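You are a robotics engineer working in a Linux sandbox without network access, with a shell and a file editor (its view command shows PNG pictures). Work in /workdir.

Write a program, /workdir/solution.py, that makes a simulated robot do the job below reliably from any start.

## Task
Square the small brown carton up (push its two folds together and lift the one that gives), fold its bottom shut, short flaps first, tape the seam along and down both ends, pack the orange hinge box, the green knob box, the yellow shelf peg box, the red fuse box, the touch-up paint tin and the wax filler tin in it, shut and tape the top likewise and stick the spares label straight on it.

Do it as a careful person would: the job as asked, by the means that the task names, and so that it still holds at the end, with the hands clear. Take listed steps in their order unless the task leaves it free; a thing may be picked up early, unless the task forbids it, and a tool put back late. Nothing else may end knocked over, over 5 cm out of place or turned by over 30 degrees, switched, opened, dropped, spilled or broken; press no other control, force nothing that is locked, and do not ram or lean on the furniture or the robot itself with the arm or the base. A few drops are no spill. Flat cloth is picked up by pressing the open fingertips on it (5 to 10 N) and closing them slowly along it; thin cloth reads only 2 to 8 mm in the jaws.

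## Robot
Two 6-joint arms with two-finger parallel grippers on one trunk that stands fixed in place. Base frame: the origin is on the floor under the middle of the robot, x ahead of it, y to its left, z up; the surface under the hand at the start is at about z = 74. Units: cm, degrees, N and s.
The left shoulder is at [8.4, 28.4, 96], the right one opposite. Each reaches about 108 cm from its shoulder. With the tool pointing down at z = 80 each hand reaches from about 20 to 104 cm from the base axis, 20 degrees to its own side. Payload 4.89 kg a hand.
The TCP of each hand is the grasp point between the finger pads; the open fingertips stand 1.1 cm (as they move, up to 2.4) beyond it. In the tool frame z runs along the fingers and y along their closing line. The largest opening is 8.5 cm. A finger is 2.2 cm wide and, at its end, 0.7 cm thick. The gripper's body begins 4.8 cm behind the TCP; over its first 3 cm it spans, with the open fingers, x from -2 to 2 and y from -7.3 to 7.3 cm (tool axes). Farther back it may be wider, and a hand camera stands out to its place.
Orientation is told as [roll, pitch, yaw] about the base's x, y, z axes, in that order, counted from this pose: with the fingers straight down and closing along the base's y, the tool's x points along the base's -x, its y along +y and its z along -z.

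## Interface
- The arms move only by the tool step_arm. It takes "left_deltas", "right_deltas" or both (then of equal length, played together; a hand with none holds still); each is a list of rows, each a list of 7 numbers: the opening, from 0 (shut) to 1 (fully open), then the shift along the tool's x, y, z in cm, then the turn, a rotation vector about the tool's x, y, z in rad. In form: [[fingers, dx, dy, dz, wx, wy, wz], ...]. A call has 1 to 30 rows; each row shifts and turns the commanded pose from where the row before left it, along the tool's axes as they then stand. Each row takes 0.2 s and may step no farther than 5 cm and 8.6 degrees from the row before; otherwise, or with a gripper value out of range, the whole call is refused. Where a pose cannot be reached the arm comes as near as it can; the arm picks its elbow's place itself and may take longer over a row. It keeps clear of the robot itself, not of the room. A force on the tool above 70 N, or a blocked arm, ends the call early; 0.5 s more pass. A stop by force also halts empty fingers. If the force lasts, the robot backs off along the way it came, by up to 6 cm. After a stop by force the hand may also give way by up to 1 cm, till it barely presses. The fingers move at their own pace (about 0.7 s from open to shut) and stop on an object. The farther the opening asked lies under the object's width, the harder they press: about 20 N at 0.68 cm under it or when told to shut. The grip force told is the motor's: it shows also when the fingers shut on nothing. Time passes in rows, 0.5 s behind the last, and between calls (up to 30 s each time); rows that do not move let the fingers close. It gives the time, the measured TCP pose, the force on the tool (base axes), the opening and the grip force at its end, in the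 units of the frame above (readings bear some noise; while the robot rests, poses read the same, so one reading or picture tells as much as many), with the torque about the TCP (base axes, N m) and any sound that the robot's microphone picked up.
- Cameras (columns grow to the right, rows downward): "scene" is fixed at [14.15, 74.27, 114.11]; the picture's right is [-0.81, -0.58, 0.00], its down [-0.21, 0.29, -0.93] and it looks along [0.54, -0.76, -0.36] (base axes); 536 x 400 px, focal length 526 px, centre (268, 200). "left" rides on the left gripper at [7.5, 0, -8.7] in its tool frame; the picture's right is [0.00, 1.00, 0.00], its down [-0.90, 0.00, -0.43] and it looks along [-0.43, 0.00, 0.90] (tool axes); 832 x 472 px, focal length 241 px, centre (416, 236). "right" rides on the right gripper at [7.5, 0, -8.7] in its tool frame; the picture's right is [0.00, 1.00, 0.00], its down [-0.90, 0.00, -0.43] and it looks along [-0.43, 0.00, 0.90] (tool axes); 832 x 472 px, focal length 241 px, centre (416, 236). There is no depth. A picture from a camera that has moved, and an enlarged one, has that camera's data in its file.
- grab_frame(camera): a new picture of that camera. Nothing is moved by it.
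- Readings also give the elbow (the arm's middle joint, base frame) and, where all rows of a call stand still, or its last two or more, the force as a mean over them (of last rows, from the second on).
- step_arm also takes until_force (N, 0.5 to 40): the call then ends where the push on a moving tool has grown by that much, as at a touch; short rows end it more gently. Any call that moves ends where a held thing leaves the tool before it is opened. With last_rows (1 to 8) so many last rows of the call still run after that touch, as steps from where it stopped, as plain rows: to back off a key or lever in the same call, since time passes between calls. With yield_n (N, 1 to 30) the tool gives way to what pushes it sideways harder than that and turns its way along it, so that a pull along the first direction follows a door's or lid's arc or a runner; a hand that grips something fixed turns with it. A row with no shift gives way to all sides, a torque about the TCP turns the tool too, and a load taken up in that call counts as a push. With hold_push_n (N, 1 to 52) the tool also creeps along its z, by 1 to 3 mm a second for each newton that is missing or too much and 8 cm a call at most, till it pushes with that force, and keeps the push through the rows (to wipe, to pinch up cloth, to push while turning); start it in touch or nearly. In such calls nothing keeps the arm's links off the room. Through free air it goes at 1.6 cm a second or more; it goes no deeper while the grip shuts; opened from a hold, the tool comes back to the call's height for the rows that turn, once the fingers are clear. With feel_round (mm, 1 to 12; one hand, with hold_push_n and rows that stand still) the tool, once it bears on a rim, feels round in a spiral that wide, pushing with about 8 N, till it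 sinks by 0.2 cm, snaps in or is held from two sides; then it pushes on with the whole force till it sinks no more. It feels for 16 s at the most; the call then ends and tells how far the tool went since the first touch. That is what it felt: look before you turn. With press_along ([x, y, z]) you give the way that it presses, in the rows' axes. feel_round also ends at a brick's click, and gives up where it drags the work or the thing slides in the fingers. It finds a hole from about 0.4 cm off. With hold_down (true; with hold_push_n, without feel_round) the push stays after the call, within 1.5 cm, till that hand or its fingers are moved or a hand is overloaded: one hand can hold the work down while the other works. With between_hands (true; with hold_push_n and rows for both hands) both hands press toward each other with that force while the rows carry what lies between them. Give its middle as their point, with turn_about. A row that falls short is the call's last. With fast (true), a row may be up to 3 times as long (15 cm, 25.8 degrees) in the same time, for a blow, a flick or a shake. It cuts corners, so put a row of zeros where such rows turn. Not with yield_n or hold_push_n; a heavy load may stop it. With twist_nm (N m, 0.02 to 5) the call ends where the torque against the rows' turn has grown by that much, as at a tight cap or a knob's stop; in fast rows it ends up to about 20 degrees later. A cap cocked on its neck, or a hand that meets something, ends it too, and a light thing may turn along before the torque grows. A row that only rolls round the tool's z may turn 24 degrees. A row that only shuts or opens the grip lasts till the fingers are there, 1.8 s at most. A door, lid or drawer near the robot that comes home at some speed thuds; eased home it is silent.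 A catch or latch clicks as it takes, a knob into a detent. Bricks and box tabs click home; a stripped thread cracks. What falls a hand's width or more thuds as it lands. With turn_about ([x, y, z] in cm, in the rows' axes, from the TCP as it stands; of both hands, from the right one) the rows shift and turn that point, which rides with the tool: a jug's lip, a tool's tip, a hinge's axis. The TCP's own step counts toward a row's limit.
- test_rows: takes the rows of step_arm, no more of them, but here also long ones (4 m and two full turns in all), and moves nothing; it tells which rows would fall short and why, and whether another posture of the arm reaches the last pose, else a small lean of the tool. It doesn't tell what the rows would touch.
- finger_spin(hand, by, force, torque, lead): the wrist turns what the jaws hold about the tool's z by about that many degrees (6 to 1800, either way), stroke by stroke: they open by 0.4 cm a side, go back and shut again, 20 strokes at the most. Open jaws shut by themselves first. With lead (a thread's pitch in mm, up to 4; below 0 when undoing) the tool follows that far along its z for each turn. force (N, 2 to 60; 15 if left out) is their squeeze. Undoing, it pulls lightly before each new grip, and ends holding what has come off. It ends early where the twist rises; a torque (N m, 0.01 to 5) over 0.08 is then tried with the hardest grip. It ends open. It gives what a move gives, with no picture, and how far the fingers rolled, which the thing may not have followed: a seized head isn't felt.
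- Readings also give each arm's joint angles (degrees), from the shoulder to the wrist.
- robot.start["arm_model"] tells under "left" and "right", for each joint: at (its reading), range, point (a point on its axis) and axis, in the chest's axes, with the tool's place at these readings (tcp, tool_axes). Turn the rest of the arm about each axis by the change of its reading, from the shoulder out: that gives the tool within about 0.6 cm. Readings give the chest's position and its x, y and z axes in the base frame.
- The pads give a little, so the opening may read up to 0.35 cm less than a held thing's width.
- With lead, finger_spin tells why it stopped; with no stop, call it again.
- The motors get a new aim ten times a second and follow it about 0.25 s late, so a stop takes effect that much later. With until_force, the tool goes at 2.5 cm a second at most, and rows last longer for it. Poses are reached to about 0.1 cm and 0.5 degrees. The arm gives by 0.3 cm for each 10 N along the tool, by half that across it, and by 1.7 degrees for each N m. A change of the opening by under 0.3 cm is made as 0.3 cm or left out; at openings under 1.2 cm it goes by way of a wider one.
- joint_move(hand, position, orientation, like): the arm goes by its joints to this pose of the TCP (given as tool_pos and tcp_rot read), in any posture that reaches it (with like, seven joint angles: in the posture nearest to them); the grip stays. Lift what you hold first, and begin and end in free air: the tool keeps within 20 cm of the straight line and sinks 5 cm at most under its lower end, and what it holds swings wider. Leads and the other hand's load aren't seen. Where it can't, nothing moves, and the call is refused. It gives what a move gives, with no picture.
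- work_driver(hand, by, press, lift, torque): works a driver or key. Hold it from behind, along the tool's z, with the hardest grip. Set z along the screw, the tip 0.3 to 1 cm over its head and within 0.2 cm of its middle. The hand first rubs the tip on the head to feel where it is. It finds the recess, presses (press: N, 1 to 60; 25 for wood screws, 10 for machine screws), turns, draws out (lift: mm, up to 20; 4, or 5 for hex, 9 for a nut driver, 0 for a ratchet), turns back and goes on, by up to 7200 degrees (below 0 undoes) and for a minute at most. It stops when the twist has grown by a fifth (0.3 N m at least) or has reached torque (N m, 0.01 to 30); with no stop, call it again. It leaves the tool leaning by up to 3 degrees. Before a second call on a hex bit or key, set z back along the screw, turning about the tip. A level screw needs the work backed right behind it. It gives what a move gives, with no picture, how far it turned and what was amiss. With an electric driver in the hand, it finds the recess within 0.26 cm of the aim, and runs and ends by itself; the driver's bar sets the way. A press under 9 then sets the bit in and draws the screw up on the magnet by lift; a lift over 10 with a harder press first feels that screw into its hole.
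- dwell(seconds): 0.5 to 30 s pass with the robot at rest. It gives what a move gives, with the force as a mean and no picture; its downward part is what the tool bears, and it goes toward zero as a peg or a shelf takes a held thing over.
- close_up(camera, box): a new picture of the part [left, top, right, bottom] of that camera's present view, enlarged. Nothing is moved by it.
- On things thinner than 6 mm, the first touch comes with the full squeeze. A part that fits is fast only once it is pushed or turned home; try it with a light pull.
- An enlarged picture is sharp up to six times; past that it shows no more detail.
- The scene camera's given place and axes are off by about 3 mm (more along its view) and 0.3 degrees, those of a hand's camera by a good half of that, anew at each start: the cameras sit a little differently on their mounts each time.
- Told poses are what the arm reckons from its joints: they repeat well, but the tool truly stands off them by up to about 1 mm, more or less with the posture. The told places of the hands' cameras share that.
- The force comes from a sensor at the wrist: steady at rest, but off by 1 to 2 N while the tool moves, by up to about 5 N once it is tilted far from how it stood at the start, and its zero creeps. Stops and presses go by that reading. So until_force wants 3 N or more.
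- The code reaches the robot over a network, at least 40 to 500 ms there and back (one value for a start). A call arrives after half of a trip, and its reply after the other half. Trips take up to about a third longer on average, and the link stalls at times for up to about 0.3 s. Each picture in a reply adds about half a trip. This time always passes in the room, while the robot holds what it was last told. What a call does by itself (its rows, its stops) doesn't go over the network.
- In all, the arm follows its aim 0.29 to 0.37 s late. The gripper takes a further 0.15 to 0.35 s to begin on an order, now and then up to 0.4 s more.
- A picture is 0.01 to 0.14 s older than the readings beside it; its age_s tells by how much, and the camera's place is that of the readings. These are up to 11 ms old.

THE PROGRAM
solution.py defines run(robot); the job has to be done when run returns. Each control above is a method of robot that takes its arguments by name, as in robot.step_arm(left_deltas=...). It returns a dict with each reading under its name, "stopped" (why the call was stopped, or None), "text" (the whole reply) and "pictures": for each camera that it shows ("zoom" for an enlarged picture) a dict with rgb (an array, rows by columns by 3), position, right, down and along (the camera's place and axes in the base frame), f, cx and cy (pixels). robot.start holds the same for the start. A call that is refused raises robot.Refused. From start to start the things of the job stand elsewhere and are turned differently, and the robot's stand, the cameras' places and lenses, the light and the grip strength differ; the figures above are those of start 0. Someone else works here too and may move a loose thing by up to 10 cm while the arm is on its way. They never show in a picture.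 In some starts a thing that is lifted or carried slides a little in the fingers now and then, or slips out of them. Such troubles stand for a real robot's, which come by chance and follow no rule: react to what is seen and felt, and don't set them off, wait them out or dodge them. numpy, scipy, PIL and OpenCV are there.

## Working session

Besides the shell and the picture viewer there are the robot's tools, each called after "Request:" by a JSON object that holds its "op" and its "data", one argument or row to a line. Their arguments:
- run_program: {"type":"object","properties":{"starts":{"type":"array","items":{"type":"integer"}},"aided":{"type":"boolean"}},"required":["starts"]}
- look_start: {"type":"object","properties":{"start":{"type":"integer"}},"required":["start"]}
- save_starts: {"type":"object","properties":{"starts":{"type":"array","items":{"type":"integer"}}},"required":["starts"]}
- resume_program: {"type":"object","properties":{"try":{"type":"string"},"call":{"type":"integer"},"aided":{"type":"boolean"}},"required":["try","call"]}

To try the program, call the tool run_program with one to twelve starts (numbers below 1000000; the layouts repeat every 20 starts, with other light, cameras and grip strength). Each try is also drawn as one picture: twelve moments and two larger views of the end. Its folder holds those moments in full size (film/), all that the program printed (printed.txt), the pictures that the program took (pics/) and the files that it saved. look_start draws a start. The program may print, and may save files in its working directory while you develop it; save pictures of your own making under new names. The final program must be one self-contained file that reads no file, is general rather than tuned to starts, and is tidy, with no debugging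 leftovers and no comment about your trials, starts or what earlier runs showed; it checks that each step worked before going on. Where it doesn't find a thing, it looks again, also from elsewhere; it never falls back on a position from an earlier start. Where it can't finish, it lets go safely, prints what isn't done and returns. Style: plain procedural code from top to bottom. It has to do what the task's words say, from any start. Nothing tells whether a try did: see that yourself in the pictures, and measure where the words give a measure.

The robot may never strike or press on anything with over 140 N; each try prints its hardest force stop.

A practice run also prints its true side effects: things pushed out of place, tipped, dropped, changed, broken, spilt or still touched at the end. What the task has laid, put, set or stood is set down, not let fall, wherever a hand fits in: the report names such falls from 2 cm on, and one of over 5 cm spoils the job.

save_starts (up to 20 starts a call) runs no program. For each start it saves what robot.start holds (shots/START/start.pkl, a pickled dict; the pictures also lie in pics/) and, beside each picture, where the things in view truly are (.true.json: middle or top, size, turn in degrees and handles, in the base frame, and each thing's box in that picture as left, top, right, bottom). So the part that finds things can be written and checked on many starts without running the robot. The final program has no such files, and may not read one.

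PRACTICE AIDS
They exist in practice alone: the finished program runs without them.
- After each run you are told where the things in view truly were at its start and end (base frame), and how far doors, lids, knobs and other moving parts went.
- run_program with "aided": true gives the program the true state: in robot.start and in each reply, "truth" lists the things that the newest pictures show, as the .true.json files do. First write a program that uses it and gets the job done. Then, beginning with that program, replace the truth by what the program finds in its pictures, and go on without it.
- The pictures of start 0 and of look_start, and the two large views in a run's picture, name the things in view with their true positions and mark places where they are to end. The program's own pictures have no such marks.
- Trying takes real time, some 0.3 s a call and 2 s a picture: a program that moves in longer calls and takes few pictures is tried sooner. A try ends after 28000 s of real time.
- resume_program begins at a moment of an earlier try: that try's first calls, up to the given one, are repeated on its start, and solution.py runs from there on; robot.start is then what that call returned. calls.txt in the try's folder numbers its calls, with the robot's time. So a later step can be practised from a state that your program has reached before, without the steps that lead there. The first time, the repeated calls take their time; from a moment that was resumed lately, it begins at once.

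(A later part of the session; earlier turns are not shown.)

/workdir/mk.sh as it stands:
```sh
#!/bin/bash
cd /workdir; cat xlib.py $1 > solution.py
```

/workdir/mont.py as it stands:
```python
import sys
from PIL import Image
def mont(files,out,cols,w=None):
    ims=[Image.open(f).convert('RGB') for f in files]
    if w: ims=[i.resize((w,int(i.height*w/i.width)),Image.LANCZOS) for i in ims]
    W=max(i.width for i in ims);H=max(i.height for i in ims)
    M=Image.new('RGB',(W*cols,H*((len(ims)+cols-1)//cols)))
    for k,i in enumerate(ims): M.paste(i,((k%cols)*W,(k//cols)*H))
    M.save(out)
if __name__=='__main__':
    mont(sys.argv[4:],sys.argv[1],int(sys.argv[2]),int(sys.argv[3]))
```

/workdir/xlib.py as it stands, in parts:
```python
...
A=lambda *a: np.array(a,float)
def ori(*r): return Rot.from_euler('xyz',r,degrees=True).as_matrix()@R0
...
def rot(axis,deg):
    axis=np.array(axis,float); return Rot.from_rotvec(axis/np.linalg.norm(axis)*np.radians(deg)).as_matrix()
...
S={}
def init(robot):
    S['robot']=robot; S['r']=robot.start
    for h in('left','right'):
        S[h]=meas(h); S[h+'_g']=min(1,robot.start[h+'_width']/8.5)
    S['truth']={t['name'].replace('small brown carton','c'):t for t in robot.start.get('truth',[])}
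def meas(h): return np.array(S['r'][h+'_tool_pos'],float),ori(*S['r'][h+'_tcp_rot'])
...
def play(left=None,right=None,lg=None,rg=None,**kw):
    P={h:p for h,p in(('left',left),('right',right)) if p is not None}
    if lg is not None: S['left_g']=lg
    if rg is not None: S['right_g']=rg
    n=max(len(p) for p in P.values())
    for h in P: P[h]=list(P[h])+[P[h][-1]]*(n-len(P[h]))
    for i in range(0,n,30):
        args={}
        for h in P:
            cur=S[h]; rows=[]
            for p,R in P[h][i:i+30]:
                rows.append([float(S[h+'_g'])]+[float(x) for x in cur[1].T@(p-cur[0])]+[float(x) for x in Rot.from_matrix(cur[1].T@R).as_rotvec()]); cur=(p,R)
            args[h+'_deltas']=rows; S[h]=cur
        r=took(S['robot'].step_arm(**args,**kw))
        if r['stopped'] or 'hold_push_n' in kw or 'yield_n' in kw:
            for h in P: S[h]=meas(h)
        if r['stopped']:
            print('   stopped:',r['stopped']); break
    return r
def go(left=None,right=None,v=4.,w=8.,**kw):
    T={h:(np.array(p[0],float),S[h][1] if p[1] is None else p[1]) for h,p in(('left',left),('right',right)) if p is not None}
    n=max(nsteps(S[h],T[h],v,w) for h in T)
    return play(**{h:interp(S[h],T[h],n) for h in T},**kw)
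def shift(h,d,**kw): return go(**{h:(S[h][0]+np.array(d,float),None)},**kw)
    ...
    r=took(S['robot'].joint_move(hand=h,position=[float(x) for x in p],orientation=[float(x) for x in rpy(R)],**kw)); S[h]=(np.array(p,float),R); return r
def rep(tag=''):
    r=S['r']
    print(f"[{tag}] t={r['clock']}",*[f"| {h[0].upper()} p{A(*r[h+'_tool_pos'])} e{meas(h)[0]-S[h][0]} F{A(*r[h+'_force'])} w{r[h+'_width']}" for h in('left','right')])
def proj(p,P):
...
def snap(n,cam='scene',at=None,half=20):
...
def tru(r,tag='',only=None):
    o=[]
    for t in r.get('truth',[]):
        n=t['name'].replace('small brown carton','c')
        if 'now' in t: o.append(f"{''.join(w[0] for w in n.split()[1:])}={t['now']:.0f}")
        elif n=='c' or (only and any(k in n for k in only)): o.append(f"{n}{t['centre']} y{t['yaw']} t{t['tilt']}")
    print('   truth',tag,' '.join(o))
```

Request:
{"op": "run_program", "data": {
  "starts": [0],
  "aided": true
}}

```text
start 0: the program ran to its end; ended at 34 s after 21 calls; force stops 0; side effects: spares carton left is still touched; picture: runs/005_start0/film.png
truly, at the start (base frame, cm): small brown carton middle [63.5, 0.2, 74.2], turned -90.0 degrees; orange hinge box middle [85.9, 25.4, 75.8], turned 108.0 degrees; small brown carton inside top [59.0, 0.2, 81.6], turned -90.0 degrees; green knob box middle [52.3, 38.0, 75.8], turned -6.0 degrees; yellow shelf peg box middle [60.7, 36.8, 75.3], turned -38.0 degrees; red fuse box middle [51.3, 24.7, 75.4], turned 172.0 degrees; touch-up paint tin middle [73.4, 24.5, 76.0], turned -132.0 degrees; wax filler tin middle [61.2, 15.6, 75.2], turned 25.0 degrees; spares label middle [69.3, -49.5, 81.5], turned -90.0 degrees; small brown carton back bottom flap middle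 [54.7, -14.2, 75.1], turned to 0.0 degrees (shut 90.0, open 0.0); small brown carton right bottom flap middle [55.1, -17.5, 74.4], turned to -0.0 degrees (shut 90.0, open 0.0); small brown carton back wall middle [63.5, -14.2, 75.1], turned to 178.0 degrees (shut 90.0, open 0.0); blue tape gun middle [66.4, -35.1, 76.9], turned 2.0 degrees; small brown carton back top flap middle [72.3, -14.2, 75.1], turned to 0.0 degrees (shut 90.0, open 0.0); small brown carton front bottom flap middle [54.7, 0.2, 74.2], turned to 0.0 degrees (shut 90.0, open 0.0); small brown carton left bottom flap middle [55.1, 3.5, 74.8], turned to 0.0 degrees (shut 90.0, open 0.0)
truly, at the end (base frame, cm): small brown carton middle [63.5, 0.8, 74.2], turned -90.0 degrees; orange hinge box middle [85.9, 25.4, 75.8], turned 108.0 degrees; small brown carton inside top [59.0, 0.8, 81.6], turned -90.0 degrees; green knob box middle [52.3, 38.0, 75.8], turned -6.0 degrees; yellow shelf peg box middle [60.7, 36.8, 75.3], turned -38.0 degrees; red fuse box middle [51.3, 24.7, 75.4], turned 172.0 degrees; touch-up paint tin middle [73.4, 24.5, 76.0], turned -132.0 degrees; wax filler tin middle [61.2, 15.6, 75.2], turned 25.0 degrees; spares label middle [69.3, -49.5, 81.5], turned -90.0 degrees; small brown carton left wall middle [63.5, 4.0, 74.8], turned to 2.0 degrees (shut 90.0, open 0.0); small brown carton left top flap middle [71.9, 4.0, 74.8], turned to 0.0 degrees (shut 90.0, open 0.0); small brown carton left bottom flap middle [55.1, 4.0, 74.8], turned to 0.0 degrees (shut 90.0, open 0.0); small brown carton front top flap middle [72.3, 0.7, 74.2], turned to 0.0 degrees (shut 90.0, open 0.0); small brown carton front bottom flap middle [54.7, 0.8, 74.2], turned to -0.0 degrees (shut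 90.0, open 0.0); small brown carton back wall middle [63.5, -13.7, 75.1], turned to 178.0 degrees (shut 90.0, open 0.0); small brown carton right bottom flap middle [55.1, -17.0, 74.4], turned to -0.0 degrees (shut 90.0, open 0.0)
truly, parts that move: small brown carton back bottom flap turns from 90 (shut) to 0 (open) degrees: 0 at the start, 0 to 0 on the way, 0 at the end; small brown carton right bottom flap turns from 90 (shut) to 0 (open) degrees: -0 at the start, -0 to -0 on the way, -0 at the end; small brown carton back wall turns from 90 (shut) to 0 (open) degrees: 178 at the start, 178 to 178 on the way, 178 at the end; small brown carton back top flap turns from 90 (shut) to 0 (open) degrees: 0 at the start, 0 to 0 on the way, 0 at the end; small brown carton front bottom flap turns from 90 (shut) to 0 (open) degrees: 0 at the start, 0 to 0 on the way, -0 at the end; small brown carton left bottom flap turns from 90 (shut) to 0 (open) degrees: 0 at the start, 0 to 0 on the way, 0 at the end; small brown carton left wall turns from 90 (shut) to 0 (open) degrees: 2 at the start, 2 to 2 on the way, 2 at the end; small brown carton left top flap turns from 90 (shut) to 0 (open) degrees: 0 at the start, 0 to 0 on the way, 0 at the end
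[down] t=4.4 | L p[64.98 12.49 76.63] e[-0.02 -0.02  0.  ] F[-1.4  0.4 -0.1] w0.0 | R p[ 63.43 -26.32  76.61] e[-0.07 -0.02  0.01] F[ 0.1 -0.1  0.3] w0.0
   stopped: stopped in row 7 (right hand): the force on the tool changed by as much as was asked; the commanded pose now lies on the row's line, as far along as the tool got
[push] t=6.4 | L p[64.98 12.57 76.68] e[-0.02  0.06  0.05] F[-1.   0.2  0.1] w0.0 | R p[ 63.46 -25.41  76.62] e[0. 0. 0.] F[ 0.6 -0.4 -0.3] w0.0
   truth  c[63.5, 0.8, 74.2] y-90.0 t0 lw=2 ltf=0 bw=178 rbf=-0 lbf=0 ftf=0
[a10] t=8.2 | L p[64.98 12.57 76.67] e[-0.02  0.06  0.04] F[-1.2  0.3 -0.2] w0.0 | R p[ 63.42 -25.22  78.65] e[-0.04 -0.02  0.02] F[ 0.2 -0.2  0.2] w0.0
   truth  c[63.5, 0.8, 74.2] y-90.0 t0 lw=2 ltf=0 bw=178 rbf=-0 lbf=0 ftf=0
[a25] t=10.3 | L p[64.98 12.57 76.67] e[-0.02  0.06  0.04] F[-1.3 -0.1  0. ] w0.0 | R p[ 63.52 -24.1   82.18] e[ 0.06 -0.04 -0.06] F[0.4 0.  0. ] w0.0
   truth  c[63.5, 0.8, 74.2] y-90.0 t0 lw=2 ltf=0 bw=178 lbf=0 rbf=-0 ftf=0
[a45] t=12.5 | L p[64.98 12.56 76.67] e[-0.02  0.05  0.04] F[-1.3 -0.5 -0.2] w0.0 | R p[ 63.53 -21.25  86.36] e[ 0.07 -0.08 -0.01] F[-0.1 -0.3 -0.2] w0.0
   truth  c[63.5, 0.8, 74.2] y-90.0 t0 lw=2 ltf=0 lbf=0 bw=178 ftf=0 rbf=-0 fbf=0
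[a70] t=15.2 | L p[64.98 12.57 76.67] e[-0.02  0.06  0.04] F[-1.2 -0.2 -0.3] w0.0 | R p[ 63.47 -15.93  89.66] e[ 0.01 -0.05 -0.08] F[ 0.4  0.1 -0.1] w0.0
   truth  c[63.5, 0.8, 74.2] y-90.0 t0 lw=2 ltf=0 lbf=0 ftf=0 bw=178 fbf=0 btf=0
[a90] t=17.4 | L p[64.98 12.57 76.67] e[-0.02  0.06  0.04] F[-1.2 -0.2 -0.4] w0.0 | R p[ 63.49 -10.97  90.56] e[ 0.03 -0.05 -0.05] F[0.1 0.1 0. ] w0.0
   truth  c[63.5, 0.8, 74.2] y-90.0 t0 lw=2 ltf=0 lbf=0 ftf=0 bw=178 fbf=0 btf=0
[back] t=19.7 | L p[64.98 12.57 76.66] e[-0.02  0.06  0.03] F[-1.3 -0.1  0. ] w0.0 | R p[ 63.57 -14.    90.59] e[ 0.11 -0.08 -0.02] F[ 0.   0.6 -0.1] w0.0
   truth  c[63.5, 0.8, 74.2] y-90.0 t0 lw=2 ltf=0 lbf=0 ftf=0 bw=178 fbf=0 btf=0
[back] t=23.1 | L p[64.98 12.56 76.67] e[-0.02  0.05  0.04] F[-1.6  0.1 -0.2] w0.0 | R p[ 63.51 -19.99  90.52] e[ 0.05 -0.07 -0.09] F[0.  0.2 0.4] w0.0
   truth  c[63.5, 0.8, 74.2] y-90.0 t0 lw=2 ltf=0 lbf=0 ftf=0 fbf=0 bw=178 rbf=-0
   truth  c[63.5, 0.8, 74.2] y-90.0 t0 lw=2 ltf=0 lbf=0 ftf=0 fbf=-0 bw=178 rbf=-0
```

```bash
cd /workdir; cat > last.sh <<'E'
#!/bin/bash
# prints last run's output; montage of its own pictures
d=$(ls -d /workdir/runs/* | tail -1); echo $d; [ "$3" = q ] || cat $d/printed.txt
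cd $d; f=$(ls -tr *.png | grep -v film.png | sort); [ -n "$f" ] && python3 /workdir/mont.py /workdir/v/a.png ${1:-3} ${2:-536} $f; echo $f
E
chmod +x last.sh; ./last.sh
```

```text
/workdir/runs/005_start0
[down] t=4.4 | L p[64.98 12.49 76.63] e[-0.02 -0.02  0.  ] F[-1.4  0.4 -0.1] w0.0 | R p[ 63.43 -26.32  76.61] e[-0.07 -0.02  0.01] F[ 0.1 -0.1  0.3] w0.0
   stopped: stopped in row 7 (right hand): the force on the tool changed by as much as was asked; the commanded pose now lies on the row's line, as far along as the tool got
[push] t=6.4 | L p[64.98 12.57 76.68] e[-0.02  0.06  0.05] F[-1.   0.2  0.1] w0.0 | R p[ 63.46 -25.41  76.62] e[0. 0. 0.] F[ 0.6 -0.4 -0.3] w0.0
   truth  c[63.5, 0.8, 74.2] y-90.0 t0 lw=2 ltf=0 bw=178 rbf=-0 lbf=0 ftf=0
[a10] t=8.2 | L p[64.98 12.57 76.67] e[-0.02  0.06  0.04] F[-1.2  0.3 -0.2] w0.0 | R p[ 63.42 -25.22  78.65] e[-0.04 -0.02  0.02] F[ 0.2 -0.2  0.2] w0.0
   truth  c[63.5, 0.8, 74.2] y-90.0 t0 lw=2 ltf=0 bw=178 rbf=-0 lbf=0 ftf=0
[a25] t=10.3 | L p[64.98 12.57 76.67] e[-0.02  0.06  0.04] F[-1.3 -0.1  0. ] w0.0 | R p[ 63.52 -24.1   82.18] e[ 0.06 -0.04 -0.06] F[0.4 0.  0. ] w0.0
   truth  c[63.5, 0.8, 74.2] y-90.0 t0 lw=2 ltf=0 bw=178 lbf=0 rbf=-0 ftf=0
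[a45] t=12.5 | L p[64.98 12.56 76.67] e[-0.02  0.05  0.04] F[-1.3 -0.5 -0.2] w0.0 | R p[ 63.53 -21.25  86.36] e[ 0.07 -0.08 -0.01] F[-0.1 -0.3 -0.2] w0.0
   truth  c[63.5, 0.8, 74.2] y-90.0 t0 lw=2 ltf=0 lbf=0 bw=178 ftf=0 rbf=-0 fbf=0
[a70] t=15.2 | L p[64.98 12.57 76.67] e[-0.02  0.06  0.04] F[-1.2 -0.2 -0.3] w0.0 | R p[ 63.47 -15.93  89.66] e[ 0.01 -0.05 -0.08] F[ 0.4  0.1 -0.1] w0.0
   truth  c[63.5, 0.8, 74.2] y-90.0 t0 lw=2 ltf=0 lbf=0 ftf=0 bw=178 fbf=0 btf=0
[a90] t=17.4 | L p[64.98 12.57 76.67] e[-0.02  0.06  0.04] F[-1.2 -0.2 -0.4] w0.0 | R p[ 63.49 -10.97  90.56] e[ 0.03 -0.05 -0.05] F[0.1 0.1 0. ] w0.0
   truth  c[63.5, 0.8, 74.2] y-90.0 t0 lw=2 ltf=0 lbf=0 ftf=0 bw=178 fbf=0 btf=0
[back] t=19.7 | L p[64.98 12.57 76.66] e[-0.02  0.06  0.03] F[-1.3 -0.1  0. ] w0.0 | R p[ 63.57 -14.    90.59] e[ 0.11 -0.08 -0.02] F[ 0.   0.6 -0.1] w0.0
   truth  c[63.5, 0.8, 74.2] y-90.0 t0 lw=2 ltf=0 lbf=0 ftf=0 bw=178 fbf=0 btf=0
[back] t=23.1 | L p[64.98 12.56 76.67] e[-0.02  0.05  0.04] F[-1.6  0.1 -0.2] w0.0 | R p[ 63.51 -19.99  90.52] e[ 0.05 -0.07 -0.09] F[0.  0.2 0.4] w0.0
   truth  c[63.5, 0.8, 74.2] y-90.0 t0 lw=2 ltf=0 lbf=0 ftf=0 fbf=0 bw=178 rbf=-0
   truth  c[63.5, 0.8, 74.2] y-90.0 t0 lw=2 ltf=0 lbf=0 ftf=0 fbf=-0 bw=178 rbf=-0
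a.png b0.png b1.png b2.png b3.png b4.png c0.png c1.png c2.png
```

View /workdir/v/a.png

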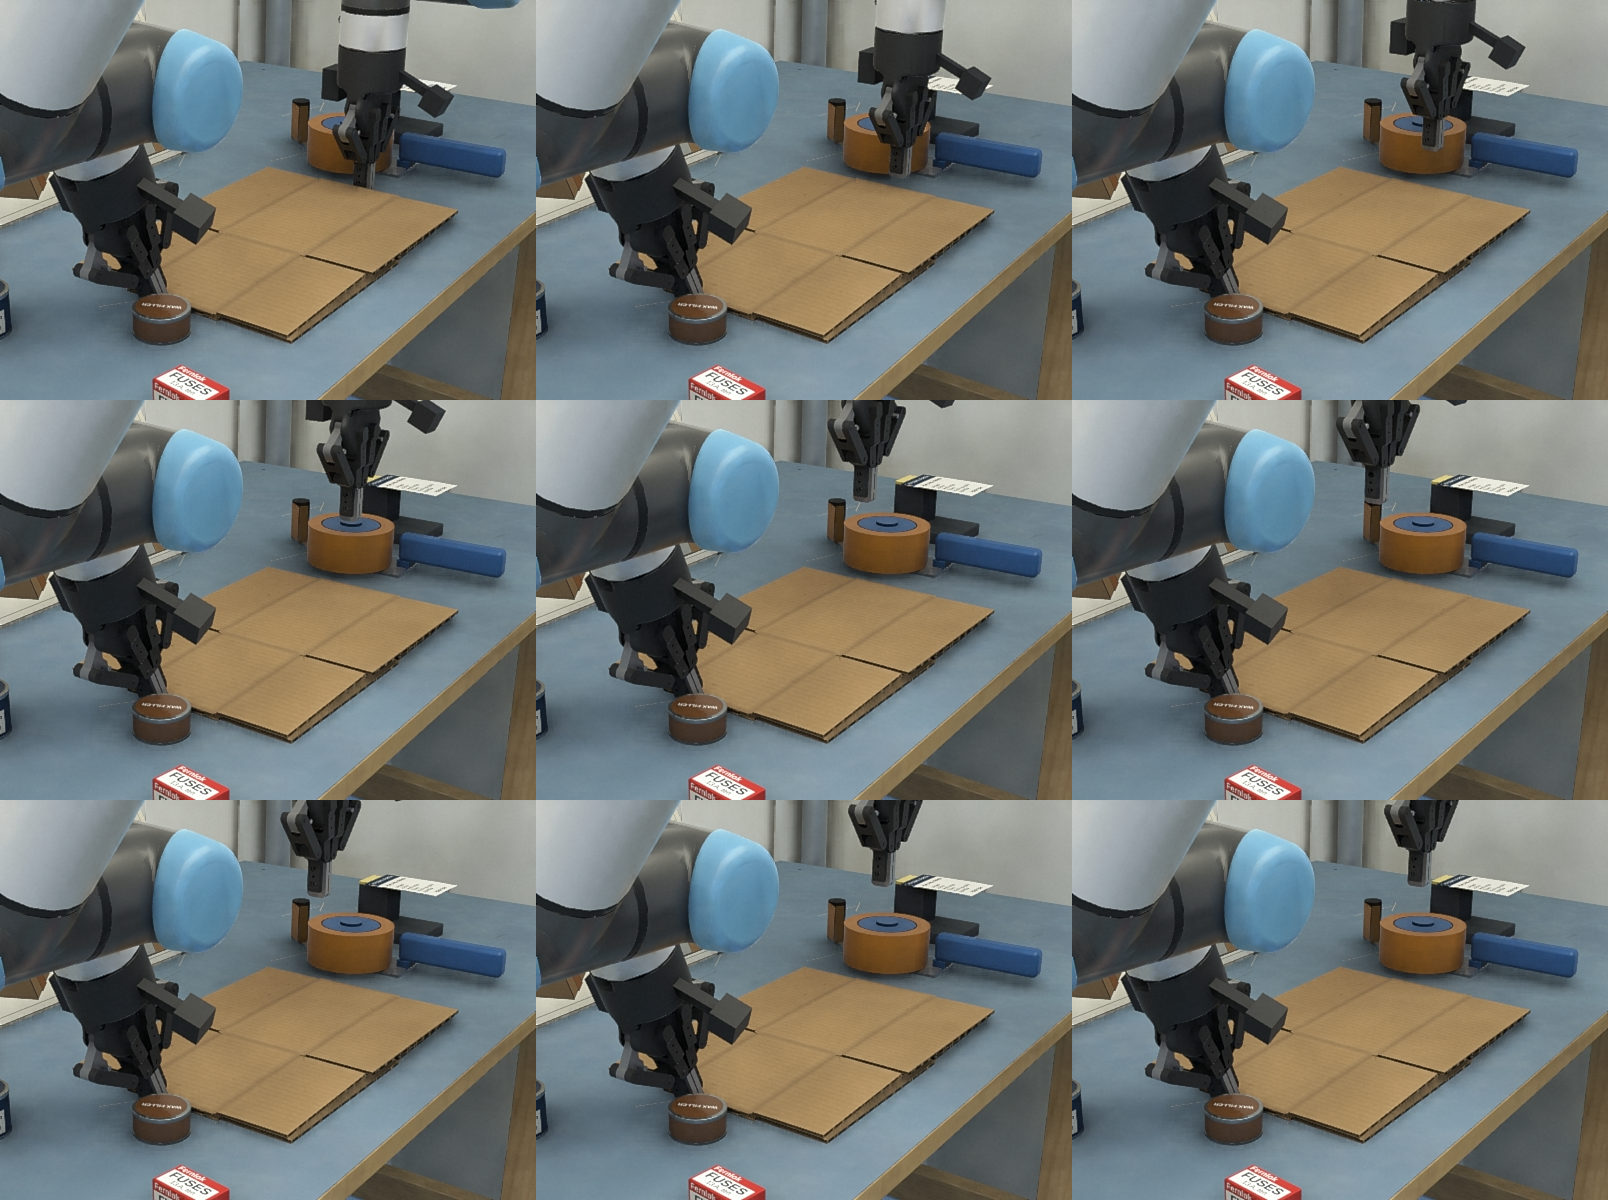

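```bash
cd /workdir; sed -i 's/^S={}/S={}\n_log=open("log.txt","w")\ndef print(*a): _log.write(" ".join(str(x) for x in a)+"\\n"); _log.flush()/' xlib.py
sed -i 's#cat $d/printed.txt#cat $d/printed.txt $d/log.txt#' last.sh
python3 - <<'E'
s=open('/workdir/xlib.py').read()
s=s.replace("print('   stopped:',r['stopped'])","print('   stopped:',r['stopped'][:70])")
s=s.replace('''*[f"| {h[0].upper()} p{A(*r[h+'_tool_pos'])} e{meas(h)[0]-S[h][0]} F{A(*r[h+'_force'])} w{r[h+'_width']}" for h in('left','right')])''','''*[f"|{h[0].upper()} {fm(r[h+'_tool_pos'])} F {fm(r[h+'_force'])} w{r[h+'_width']}" for h in('left','right')])''')
s=s.replace("def rep(","def fm(v,n=1): return ','.join(f'{x:.{n}f}' for x in v)\ndef rep(")
open('/workdir/xlib.py','w').write(s)
E
cat > e1.py <<'E'
def run(robot):
    init(robot)
    C=A(63.5,0.2,74)
    RL=rot(X,-25)@ori(0,0,0); RR=ori(0,0,0)
    tipL=A(65,11.3,74.45); tipR=A(63.5,-26.3,74.2)
    go(left=(tipL-RL[:,2]*2.4+A(0,0,8),RL),right=(tipR+A(0,0,12),RR),lg=0,rg=0)
    go(left=(tipL-RL[:,2]*2.4,RL),right=(tipR+A(0,0,2.4),RR),v=2)
    rep('down')
    shift('right',[0,3,0],v=.2,until_force=4); rep('push')
    shift('right',[0,.35,0],v=.2); rep('push')
    p0=S['right'][0].copy()
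    def arc(a0,a1):
        return [(p0+A(0,14.5*(np.cos(np.radians(2))-np.cos(np.radians(a))),14.5*(np.sin(np.radians(a))-np.sin(np.radians(2)))),RR) for a in np.linspace(a0,a1,int(abs(a1-a0)/2)+1)[1:]]
    a=2
    for k,b in enumerate([6,12,25,45,70,90]):
        play(right=arc(a,b)); a=b; rep(f'a{b}')
        tru(snap(f'b{k}',at=C+A(0,-5,5)))
    shift('right',[0,-3,0],v=.5); rep('back')
    tru(snap(f'c0',at=C+A(0,-5,5)))
    shift('right',[0,-6,0],v=.5); rep('back')
    tru(snap(f'c1',at=C+A(0,-5,5)))
    robot.dwell(seconds=10)
    tru(snap(f'c2',at=C+A(0,-5,5)))
E
./mk.sh e1.py
```

```text
(no output)
```

Request:
{"op": "run_program", "data": {
  "starts": [0],
  "aided": true
}}

```text
start 0: the program ran to its end; ended at 39 s after 23 calls; force stops 0; side effects: spares carton left is still touched; picture: runs/006_start0/film.png
truly, at the start (base frame, cm): small brown carton middle [63.5, 0.2, 74.2], turned -90.0 degrees; orange hinge box middle [85.9, 25.4, 75.8], turned 108.0 degrees; small brown carton inside top [59.0, 0.2, 81.6], turned -90.0 degrees; green knob box middle [52.3, 38.0, 75.8], turned -6.0 degrees; yellow shelf peg box middle [60.7, 36.8, 75.3], turned -38.0 degrees; red fuse box middle [51.3, 24.7, 75.4], turned 172.0 degrees; touch-up paint tin middle [73.4, 24.5, 76.0], turned -132.0 degrees; wax filler tin middle [61.2, 15.6, 75.2], turned 25.0 degrees; spares label middle [69.3, -49.5, 81.5], turned -90.0 degrees; small brown carton back bottom flap middle [54.7, -14.2, 75.1], turned to 0.0 degrees (shut 90.0, open 0.0); small brown carton right bottom flap middle [55.1, -17.5, 74.4], turned to -0.0 degrees (shut 90.0, open 0.0); small brown carton back wall middle [63.5, -14.2, 75.1], turned to 178.0 degrees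 (shut 90.0, open 0.0); blue tape gun middle [66.4, -35.1, 76.9], turned 2.0 degrees; small brown carton back top flap middle [72.3, -14.2, 75.1], turned to 0.0 degrees (shut 90.0, open 0.0); small brown carton front bottom flap middle [54.7, 0.2, 74.2], turned to 0.0 degrees (shut 90.0, open 0.0); small brown carton left bottom flap middle [55.1, 3.5, 74.8], turned to 0.0 degrees (shut 90.0, open 0.0)
truly, at the end (base frame, cm): small brown carton middle [63.5, 0.8, 74.2], turned -90.0 degrees; orange hinge box middle [85.9, 25.4, 75.8], turned 108.0 degrees; small brown carton inside top [59.0, 0.8, 81.6], turned -90.0 degrees; green knob box middle [52.3, 38.0, 75.8], turned -6.0 degrees; yellow shelf peg box middle [60.7, 36.8, 75.3], turned -38.0 degrees; red fuse box middle [51.3, 24.7, 75.4], turned 172.0 degrees; touch-up paint tin middle [73.4, 24.5, 76.0], turned -132.0 degrees; wax filler tin middle [61.2, 15.6, 75.2], turned 25.0 degrees; spares label middle [69.3, -49.5, 81.5], turned -90.0 degrees; small brown carton left wall middle [63.5, 4.0, 74.8], turned to 2.0 degrees (shut 90.0, open 0.0); small brown carton left top flap middle [71.9, 4.0, 74.8], turned to 0.0 degrees (shut 90.0, open 0.0); small brown carton left bottom flap middle [55.1, 4.0, 74.8], turned to 0.0 degrees (shut 90.0, open 0.0); small brown carton front top flap middle [72.3, 0.8, 74.2], turned to 0.0 degrees (shut 90.0, open 0.0); small brown carton front bottom flap middle [54.7, 0.8, 74.2], turned to 0.0 degrees (shut 90.0, open 0.0); small brown carton back wall middle [63.5, -13.7, 75.1], turned to 178.0 degrees (shut 90.0, open 0.0); small brown carton right bottom flap middle [55.1, -17.0, 74.4], turned to -0.0 degrees (shut 90.0, open 0.0)
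truly, parts that move: small brown carton back bottom flap turns from 90 (shut) to 0 (open) degrees: 0 at the start, 0 to 0 on the way, 0 at the end; small brown carton right bottom flap turns from 90 (shut) to 0 (open) degrees: -0 at the start, -0 to -0 on the way, -0 at the end; small brown carton back wall turns from 90 (shut) to 0 (open) degrees: 178 at the start, 178 to 178 on the way, 178 at the end; small brown carton back top flap turns from 90 (shut) to 0 (open) degrees: 0 at the start, 0 to 0 on the way, 0 at the end; small brown carton front bottom flap turns from 90 (shut) to 0 (open) degrees: 0 at the start, 0 to 0 on the way, 0 at the end; small brown carton left bottom flap turns from 90 (shut) to 0 (open) degrees: 0 at the start, 0 to 0 on the way, 0 at the end; small brown carton left wall turns from 90 (shut) to 0 (open) degrees: 2 at the start, 2 to 2 on the way, 2 at the end; small brown carton left top flap turns from 90 (shut) to 0 (open) degrees: 0 at the start, 0 to 0 on the way, 0 at the end
```

```bash
cd /workdir; ./last.sh 3 440
```

```text
/workdir/runs/006_start0
[down] t=4.4 |L 65.0,12.3,76.6 F -1.2,0.4,0.0 w0.0 |R 63.5,-26.3,76.6 F 0.0,-0.1,0.5 w0.0
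   stopped: stopped in row 6 (right hand): the force on the tool changed by as muc
[push] t=6.2 |L 65.0,12.4,76.7 F -1.4,0.5,0.1 w0.0 |R 63.5,-25.6,76.6 F 0.4,0.1,-0.2 w0.0
[push] t=7.3 |L 65.0,12.4,76.7 F -0.8,2.3,1.2 w0.0 |R 63.5,-25.4,76.7 F -0.6,-3.0,1.3 w0.0
[a6] t=8.4 |L 65.0,12.4,76.7 F -1.2,0.8,1.9 w0.0 |R 63.5,-25.2,77.6 F 0.1,0.1,-0.3 w0.0
   truth  c[63.5, 0.8, 74.2] y-90.0 t0 lw=2 ltf=0 bw=178 rbf=-0 lbf=0 ftf=0
[a12] t=10.3 |L 65.0,12.4,76.7 F -1.0,1.0,1.6 w0.0 |R 63.5,-25.0,79.1 F 0.5,0.1,-0.1 w0.0
   truth  c[63.5, 0.8, 74.2] y-90.0 t0 lw=2 ltf=0 bw=178 rbf=-0 lbf=0 ftf=0
[a25] t=12.6 |L 65.0,12.4,76.7 F -0.9,0.8,1.3 w0.0 |R 63.5,-24.0,82.2 F 0.1,0.2,-0.6 w0.0
   truth  c[63.5, 0.8, 74.2] y-90.0 t0 lw=2 ltf=0 bw=178 lbf=0 rbf=-0 ftf=0
[a45] t=15.6 |L 65.0,12.4,76.7 F -0.8,0.8,1.4 w0.0 |R 63.5,-21.1,86.3 F -0.1,-0.5,-0.1 w0.0
   truth  c[63.5, 0.8, 74.2] y-90.0 t0 lw=2 ltf=0 lbf=0 bw=178 ftf=0 rbf=-0 fbf=0
[a70] t=19.1 |L 65.0,12.4,76.7 F -1.4,0.3,1.9 w0.0 |R 63.5,-15.8,89.8 F 0.4,-0.4,-0.1 w0.0
   truth  c[63.5, 0.8, 74.2] y-90.0 t0 lw=2 ltf=0 lbf=0 ftf=0 bw=178 fbf=0 btf=0
[a90] t=22.1 |L 65.0,12.4,76.7 F -1.1,0.1,1.6 w0.0 |R 63.5,-10.8,90.6 F 0.4,-0.5,-0.1 w0.0
   truth  c[63.5, 0.8, 74.2] y-90.0 t0 lw=2 ltf=0 lbf=0 ftf=0 fbf=0 bw=178 btf=0
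[back] t=24.4 |L 65.0,12.4,76.7 F -1.2,1.0,1.4 w0.0 |R 63.5,-13.9,90.7 F 0.4,0.5,0.1 w0.0
   truth  c[63.5, 0.8, 74.2] y-90.0 t0 lw=2 ltf=0 lbf=0 ftf=0 bw=178 fbf=0 btf=0
[back] t=27.9 |L 65.0,12.4,76.7 F -0.9,0.7,1.5 w0.0 |R 63.5,-19.9,90.6 F 0.5,0.2,0.0 w0.0
   truth  c[63.5, 0.8, 74.2] y-90.0 t0 lw=2 ltf=0 lbf=0 ftf=0 fbf=0 bw=178 rbf=-0
   truth  c[63.5, 0.8, 74.2] y-90.0 t0 lw=2 ltf=0 lbf=0 ftf=0 fbf=0 bw=178 rbf=-0
b0.png b1.png b2.png b3.png b4.png b5.png c0.png c1.png c2.png
```

View /workdir/v/a.png

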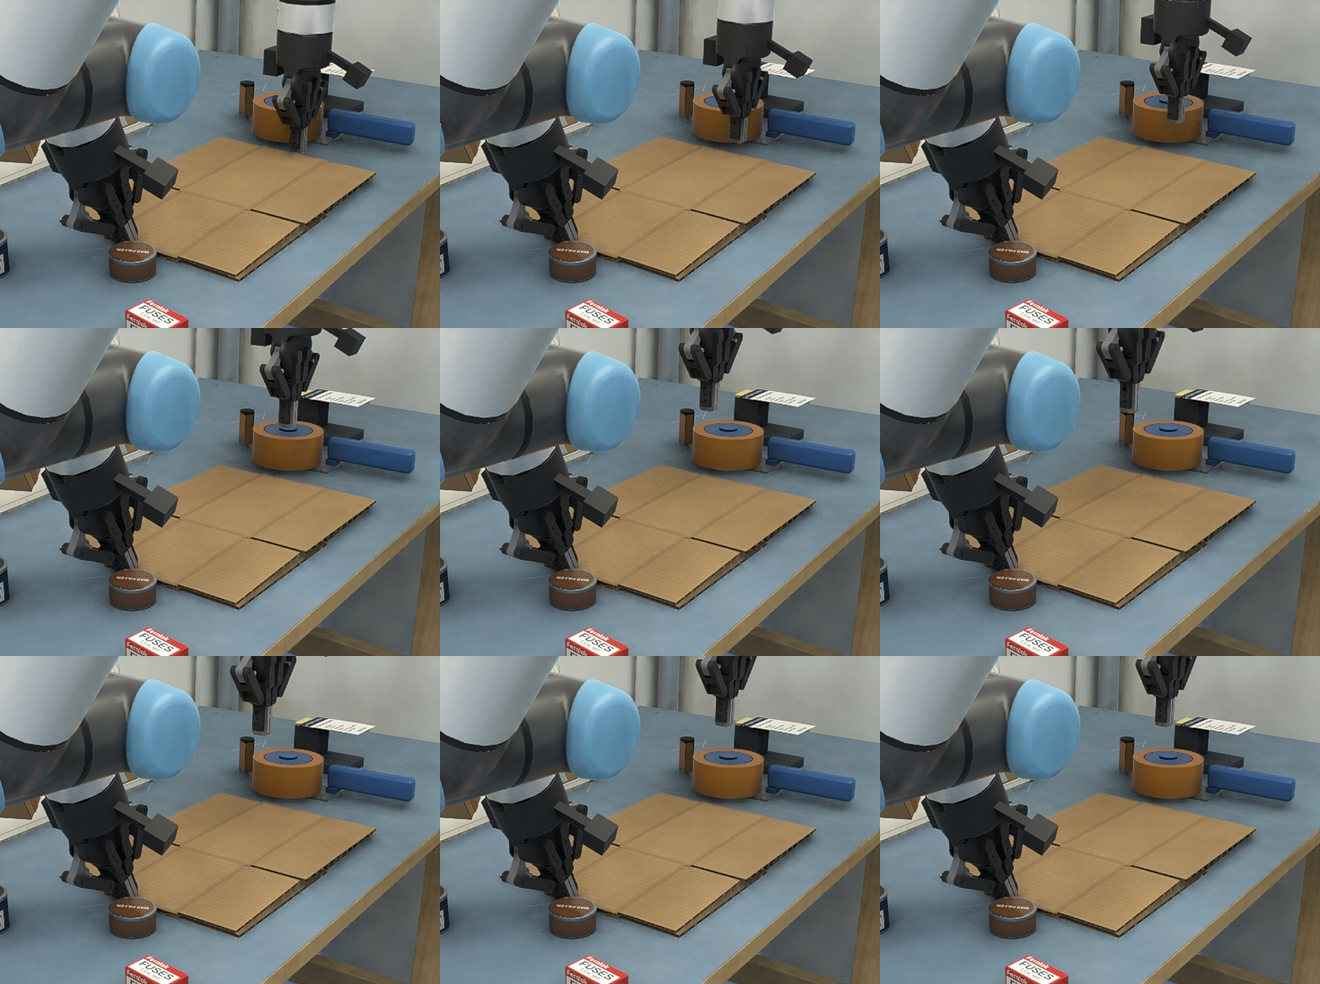

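```bash
cd /workdir; cat > e1.py <<'E'
def run(robot):
    init(robot)
    C=A(63.5,0.2,74)
    RL=rot(X,-25)@ori(0,0,0); RR=rot(X,20)@ori(0,0,0)
    tipL=A(65,11.3,74.5); tipR=A(63.5,-25.8,74.45)
    pR=tipR-RR@A(0,-4.25,1.1)
    go(left=(tipL-RL[:,2]*2.4+A(0,0,8),RL),right=(pR+A(0,0,12),RR),lg=0,rg=1)
    go(left=(tipL-RL[:,2]*2.4,RL),right=(pR+A(0,0,.5),RR),v=2)
    shift('right',[0,0,-1],v=.2,until_force=4); rep('down')
    shift('right',[0,0,.1],v=.2); rep('down')
    shift('right',[0,3,0],v=.2,until_force=4); rep('push')
    p0=S['right'][0].copy()
    for i in range(4):
        shift('right',[0,.25,0.05],v=.2); rep('push')
        tru(snap(None,at=C+A(0,-5,5)))
    p0=p0+A(0,.5,0)
    def arc(a0,a1):
        return [(p0+A(0,14.5*(np.cos(np.radians(2))-np.cos(np.radians(a))),14.5*(np.sin(np.radians(a))-np.sin(np.radians(2)))),RR) for a in np.linspace(a0,a1,int(abs(a1-a0)/2)+1)[1:]]
    a=2
    for k,b in enumerate([8,25,45,70,90]):
        play(right=arc(a,b)); a=b; rep(f'a{b}')
        tru(snap(f'b{k}',at=C+A(0,-5,5)))
    shift('right',[0,-3,0],v=.5); rep('back')
    tru(snap(None,at=C+A(0,-5,5)))
    shift('right',[0,-6,0],v=.5); rep('back')
    tru(snap(None,at=C+A(0,-5,5)))
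    robot.dwell(seconds=10)
    tru(snap(f'c2',at=C+A(0,-5,5)))
E
./mk.sh e1.py
```

```text
(no output)
```

Request:
{"op": "run_program", "data": {
  "starts": [0],
  "aided": true
}}

```text
start 0: the program ran to its end; ended at 44 s after 30 calls; force stops 0; side effects: none; picture: runs/007_start0/film.png
truly, at the start (base frame, cm): small brown carton middle [63.5, 0.2, 74.2], turned -90.0 degrees; orange hinge box middle [85.9, 25.4, 75.8], turned 108.0 degrees; small brown carton inside top [59.0, 0.2, 81.6], turned -90.0 degrees; green knob box middle [52.3, 38.0, 75.8], turned -6.0 degrees; yellow shelf peg box middle [60.7, 36.8, 75.3], turned -38.0 degrees; red fuse box middle [51.3, 24.7, 75.4], turned 172.0 degrees; touch-up paint tin middle [73.4, 24.5, 76.0], turned -132.0 degrees; wax filler tin middle [61.2, 15.6, 75.2], turned 25.0 degrees; spares label middle [69.3, -49.5, 81.5], turned -90.0 degrees; small brown carton back bottom flap middle [54.7, -14.2, 75.1], turned to 0.0 degrees (shut 90.0, open 0.0); small brown carton right bottom flap middle [55.1, -17.5, 74.4], turned to -0.0 degrees (shut 90.0, open 0.0); small brown carton back wall middle [63.5, -14.2, 75.1], turned to 178.0 degrees (shut 90.0, open 0.0); blue tape gun middle [66.4, -35.1, 76.9], turned 2.0 degrees; small brown carton back top flap middle [72.3, -14.2, 75.1], turned to 0.0 degrees (shut 90.0, open 0.0); small brown carton front bottom flap middle [54.7, 0.2, 74.2], turned to 0.0 degrees (shut 90.0, open 0.0); small brown carton left bottom flap middle [55.1, 3.5, 74.8], turned to 0.0 degrees (shut 90.0, open 0.0)
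truly, at the end (base frame, cm): small brown carton middle [63.5, 0.2, 74.2], turned -90.0 degrees; orange hinge box middle [85.9, 25.4, 75.8], turned 108.0 degrees; small brown carton inside top [59.0, 0.2, 81.6], turned -90.0 degrees; green knob box middle [52.3, 38.0, 75.8], turned -6.0 degrees; yellow shelf peg box middle [60.7, 36.8, 75.3], turned -38.0 degrees; red fuse box middle [51.3, 24.7, 75.4], turned 172.0 degrees; touch-up paint tin middle [73.4, 24.5, 76.0], turned -132.0 degrees; wax filler tin middle [61.2, 15.6, 75.2], turned 25.0 degrees; spares label middle [69.3, -49.5, 81.5], turned -90.0 degrees; small brown carton left wall middle [63.5, 3.5, 74.8], turned to 2.0 degrees (shut 90.0, open 0.0); small brown carton left top flap middle [71.9, 3.5, 74.8], turned to 0.0 degrees (shut 90.0, open 0.0); small brown carton left bottom flap middle [55.1, 3.5, 74.8], turned to 0.0 degrees (shut 90.0, open 0.0); small brown carton front top flap middle [72.3, 0.2, 74.2], turned to 0.0 degrees (shut 90.0, open 0.0); small brown carton back wall middle [63.5, -14.2, 75.1], turned to 178.0 degrees (shut 90.0, open 0.0); small brown carton front bottom flap middle [54.7, 0.2, 74.2], turned to 0.0 degrees (shut 90.0, open 0.0); small brown carton back top flap middle [72.3, -14.2, 75.1], turned to 0.0 degrees (shut 90.0, open 0.0)
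truly, parts that move: small brown carton back bottom flap turns from 90 (shut) to 0 (open) degrees: 0 at the start, 0 to 0 on the way, 0 at the end; small brown carton right bottom flap turns from 90 (shut) to 0 (open) degrees: -0 at the start, -0 to -0 on the way, -0 at the end; small brown carton back wall turns from 90 (shut) to 0 (open) degrees: 178 at the start, 178 to 178 on the way, 178 at the end; small brown carton back top flap turns from 90 (shut) to 0 (open) degrees: 0 at the start, 0 to 0 on the way, 0 at the end; small brown carton front bottom flap turns from 90 (shut) to 0 (open) degrees: 0 at the start, 0 to 0 on the way, 0 at the end; small brown carton left bottom flap turns from 90 (shut) to 0 (open) degrees: 0 at the start, 0 to 0 on the way, 0 at the end; small brown carton left wall turns from 90 (shut) to 0 (open) degrees: 2 at the start, 2 to 2 on the way, 2 at the end; small brown carton left top flap turns from 90 (shut) to 0 (open) degrees: 0 at the start, 0 to 0 on the way, 0 at the end
```

```bash
cd /workdir; ./last.sh 3 440
```

```text
/workdir/runs/007_start0
[down] t=6.2 |L 64.9,12.3,76.7 F -1.3,0.1,-0.3 w0.0 |R 63.5,-22.2,76.6 F -1.7,-0.3,4.7 w8.56
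[down] t=7.1 |L 64.9,12.3,76.7 F -1.0,0.1,0.1 w0.0 |R 63.5,-22.2,76.6 F -1.6,0.2,4.8 w8.56
   stopped: stopped in row 3 (right hand): the force on the tool changed by as muc
[push] t=8.4 |L 64.9,12.3,76.7 F -1.2,-0.2,0.2 w0.0 |R 63.5,-22.1,76.6 F -0.6,1.5,2.4 w8.52
[push] t=9.5 |L 64.9,12.3,76.7 F -1.2,-0.4,0.1 w0.0 |R 63.5,-21.9,76.6 F -0.5,-0.9,3.8 w8.52
   truth  c[63.5, 0.2, 74.2] y-90.0 t0 bw=178 lw=2 rbf=-0 ltf=0 bbf=0 btf=0 lbf=0
[push] t=11.1 |L 64.9,12.3,76.7 F -1.3,-0.1,0.1 w0.0 |R 63.5,-21.6,76.6 F -0.6,-0.3,1.5 w8.52
   truth  c[63.5, 0.2, 74.2] y-90.0 t0 bw=178 lw=2 rbf=-0 ltf=0 bbf=0 btf=0 lbf=0
[push] t=12.4 |L 64.9,12.3,76.7 F -1.3,-0.1,0.2 w0.0 |R 63.5,-21.4,76.6 F -1.0,0.5,1.1 w8.52
   truth  c[63.5, 0.2, 74.2] y-90.0 t0 bw=178 lw=2 rbf=-0 ltf=0 bbf=0 btf=0 lbf=0
[push] t=13.7 |L 64.9,12.3,76.7 F -1.2,0.1,0.0 w0.0 |R 63.5,-21.1,76.8 F -0.6,0.6,0.8 w8.52
   truth  c[63.5, 0.2, 74.2] y-90.0 t0 bw=178 lw=2 rbf=-0 btf=0 bbf=0 ltf=0 lbf=0
[a8] t=15.3 |L 64.9,12.3,76.7 F -1.3,0.0,0.0 w0.0 |R 63.5,-21.5,78.0 F -0.3,0.9,1.0 w8.52
   truth  c[63.5, 0.2, 74.2] y-90.0 t0 bw=178 lw=2 rbf=-0 ltf=0 btf=0 bbf=0 lbf=0
[a25] t=17.9 |L 64.9,12.3,76.7 F -1.1,-0.1,0.0 w0.0 |R 63.5,-20.3,82.1 F -0.7,0.2,0.5 w8.52
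   truth  c[63.5, 0.2, 74.2] y-90.0 t0 lw=2 bw=178 ltf=0 rbf=-0 bbf=0 btf=0 lbf=0
[a45] t=21.0 |L 64.9,12.3,76.7 F -1.7,-0.3,0.1 w0.0 |R 63.5,-17.4,86.3 F -0.9,0.0,0.7 w8.52
   truth  c[63.5, 0.2, 74.2] y-90.0 t0 lw=2 ltf=0 bw=178 lbf=0 ftf=0 rbf=-0 bbf=0
[a70] t=24.4 |L 64.9,12.3,76.7 F -1.1,-0.2,-0.4 w0.0 |R 63.4,-12.1,89.6 F -0.5,0.8,1.2 w8.52
   truth  c[63.5, 0.2, 74.2] y-90.0 t0 lw=2 ltf=0 lbf=0 ftf=0 bw=178 fbf=0 bbf=0
[a90] t=27.5 |L 64.9,12.3,76.7 F -1.3,0.0,-0.3 w0.0 |R 63.5,-7.2,90.6 F -0.9,0.1,1.1 w8.52
   truth  c[63.5, 0.2, 74.2] y-90.0 t0 lw=2 ltf=0 lbf=0 ftf=0 fbf=0 bw=178 bbf=0
[back] t=29.7 |L 64.9,12.3,76.7 F -1.2,0.2,-0.1 w0.0 |R 63.5,-10.2,90.6 F -0.7,1.0,1.1 w8.52
   truth  c[63.5, 0.2, 74.2] y-90.0 t0 lw=2 ltf=0 lbf=0 ftf=0 bw=178 fbf=0 bbf=0
[back] t=33.1 |L 64.9,12.3,76.7 F -0.6,-0.3,-0.3 w0.0 |R 63.5,-16.1,90.6 F -1.0,0.9,0.9 w8.52
   truth  c[63.5, 0.2, 74.2] y-90.0 t0 lw=2 ltf=0 lbf=0 ftf=0 bw=178 fbf=0 bbf=0
   truth  c[63.5, 0.2, 74.2] y-90.0 t0 lw=2 ltf=0 lbf=0 ftf=0 bw=178 fbf=0 btf=0
b0.png b1.png b2.png b3.png b4.png c2.png
```

View /workdir/v/a.png

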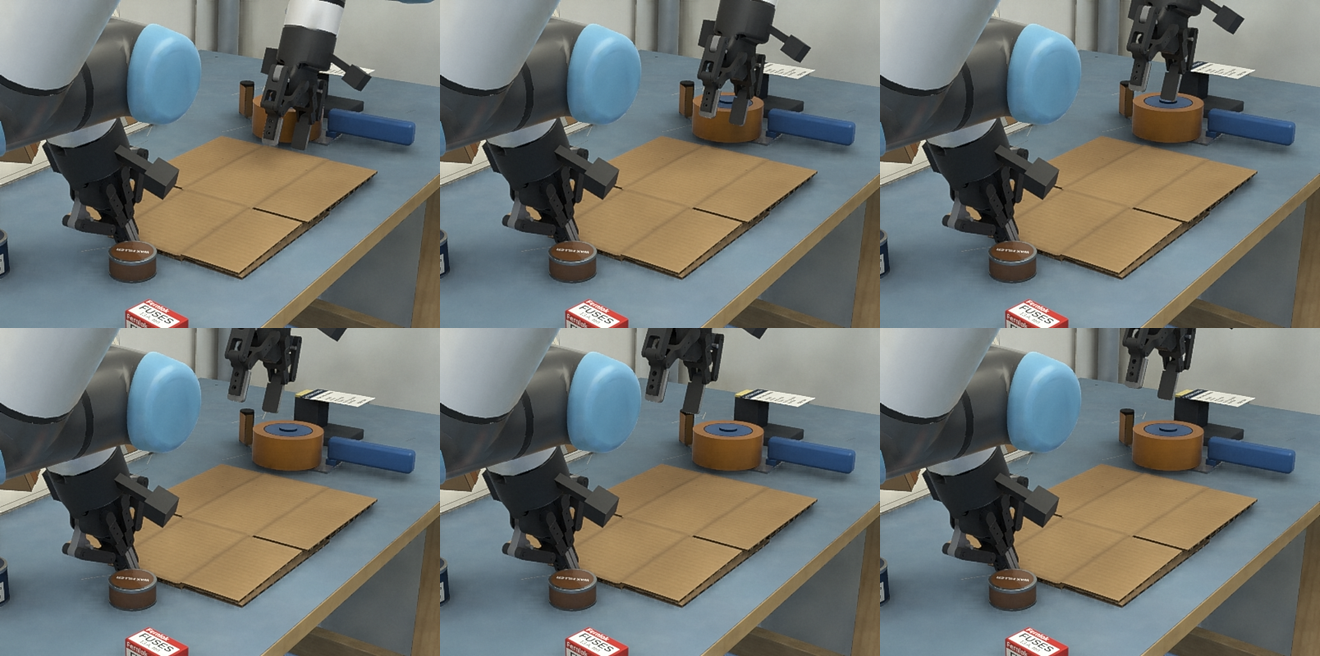

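```bash
cd /workdir; cat > e1.py <<'E'
def run(robot):
    init(robot)
    C=A(63.5,0.2,74)
    RL=rot(X,-25)@ori(0,0,0); RR=rot(X,20)@ori(0,0,0)
    tipL=A(65,11.3,74.5); pR=A(63.5,-22.2,76.9)
    go(left=(tipL-RL[:,2]*2.4+A(0,0,8),RL),right=(pR+A(0,0,12),RR),lg=0,rg=1)
    go(left=(tipL-RL[:,2]*2.4,RL),right=(pR,RR),v=2); rep('down')
    shift('right',[0,4,0],v=.2,until_force=4); rep('push')
    p0=S['right'][0].copy()
    for i in range(3):
        shift('right',[0,.25,0.05],v=.2); rep('push')
        tru(snap(None,at=C+A(0,-5,5)))
    p0=p0+A(0,.5,0)
    def arc(a0,a1):
        return [(p0+A(0,14.5*(np.cos(np.radians(2))-np.cos(np.radians(a))),14.5*(np.sin(np.radians(a))-np.sin(np.radians(2)))),RR) for a in np.linspace(a0,a1,int(abs(a1-a0)/2)+1)[1:]]
    a=2
    for k,b in enumerate([8,25,45,70,90]):
        play(right=arc(a,b)); a=b; rep(f'a{b}')
        tru(snap(f'b{k}',at=C+A(0,-5,5)))
    shift('right',[0,-3,0],v=.5); rep('back')
    tru(snap(None,at=C+A(0,-5,5)))
    shift('right',[0,-6,0],v=.5); rep('back')
    tru(snap(None,at=C+A(0,-5,5)))
    robot.dwell(seconds=10)
    tru(snap(f'c2',at=C+A(0,-5,5)))
E
./mk.sh e1.py
```

```text
(no output)
```

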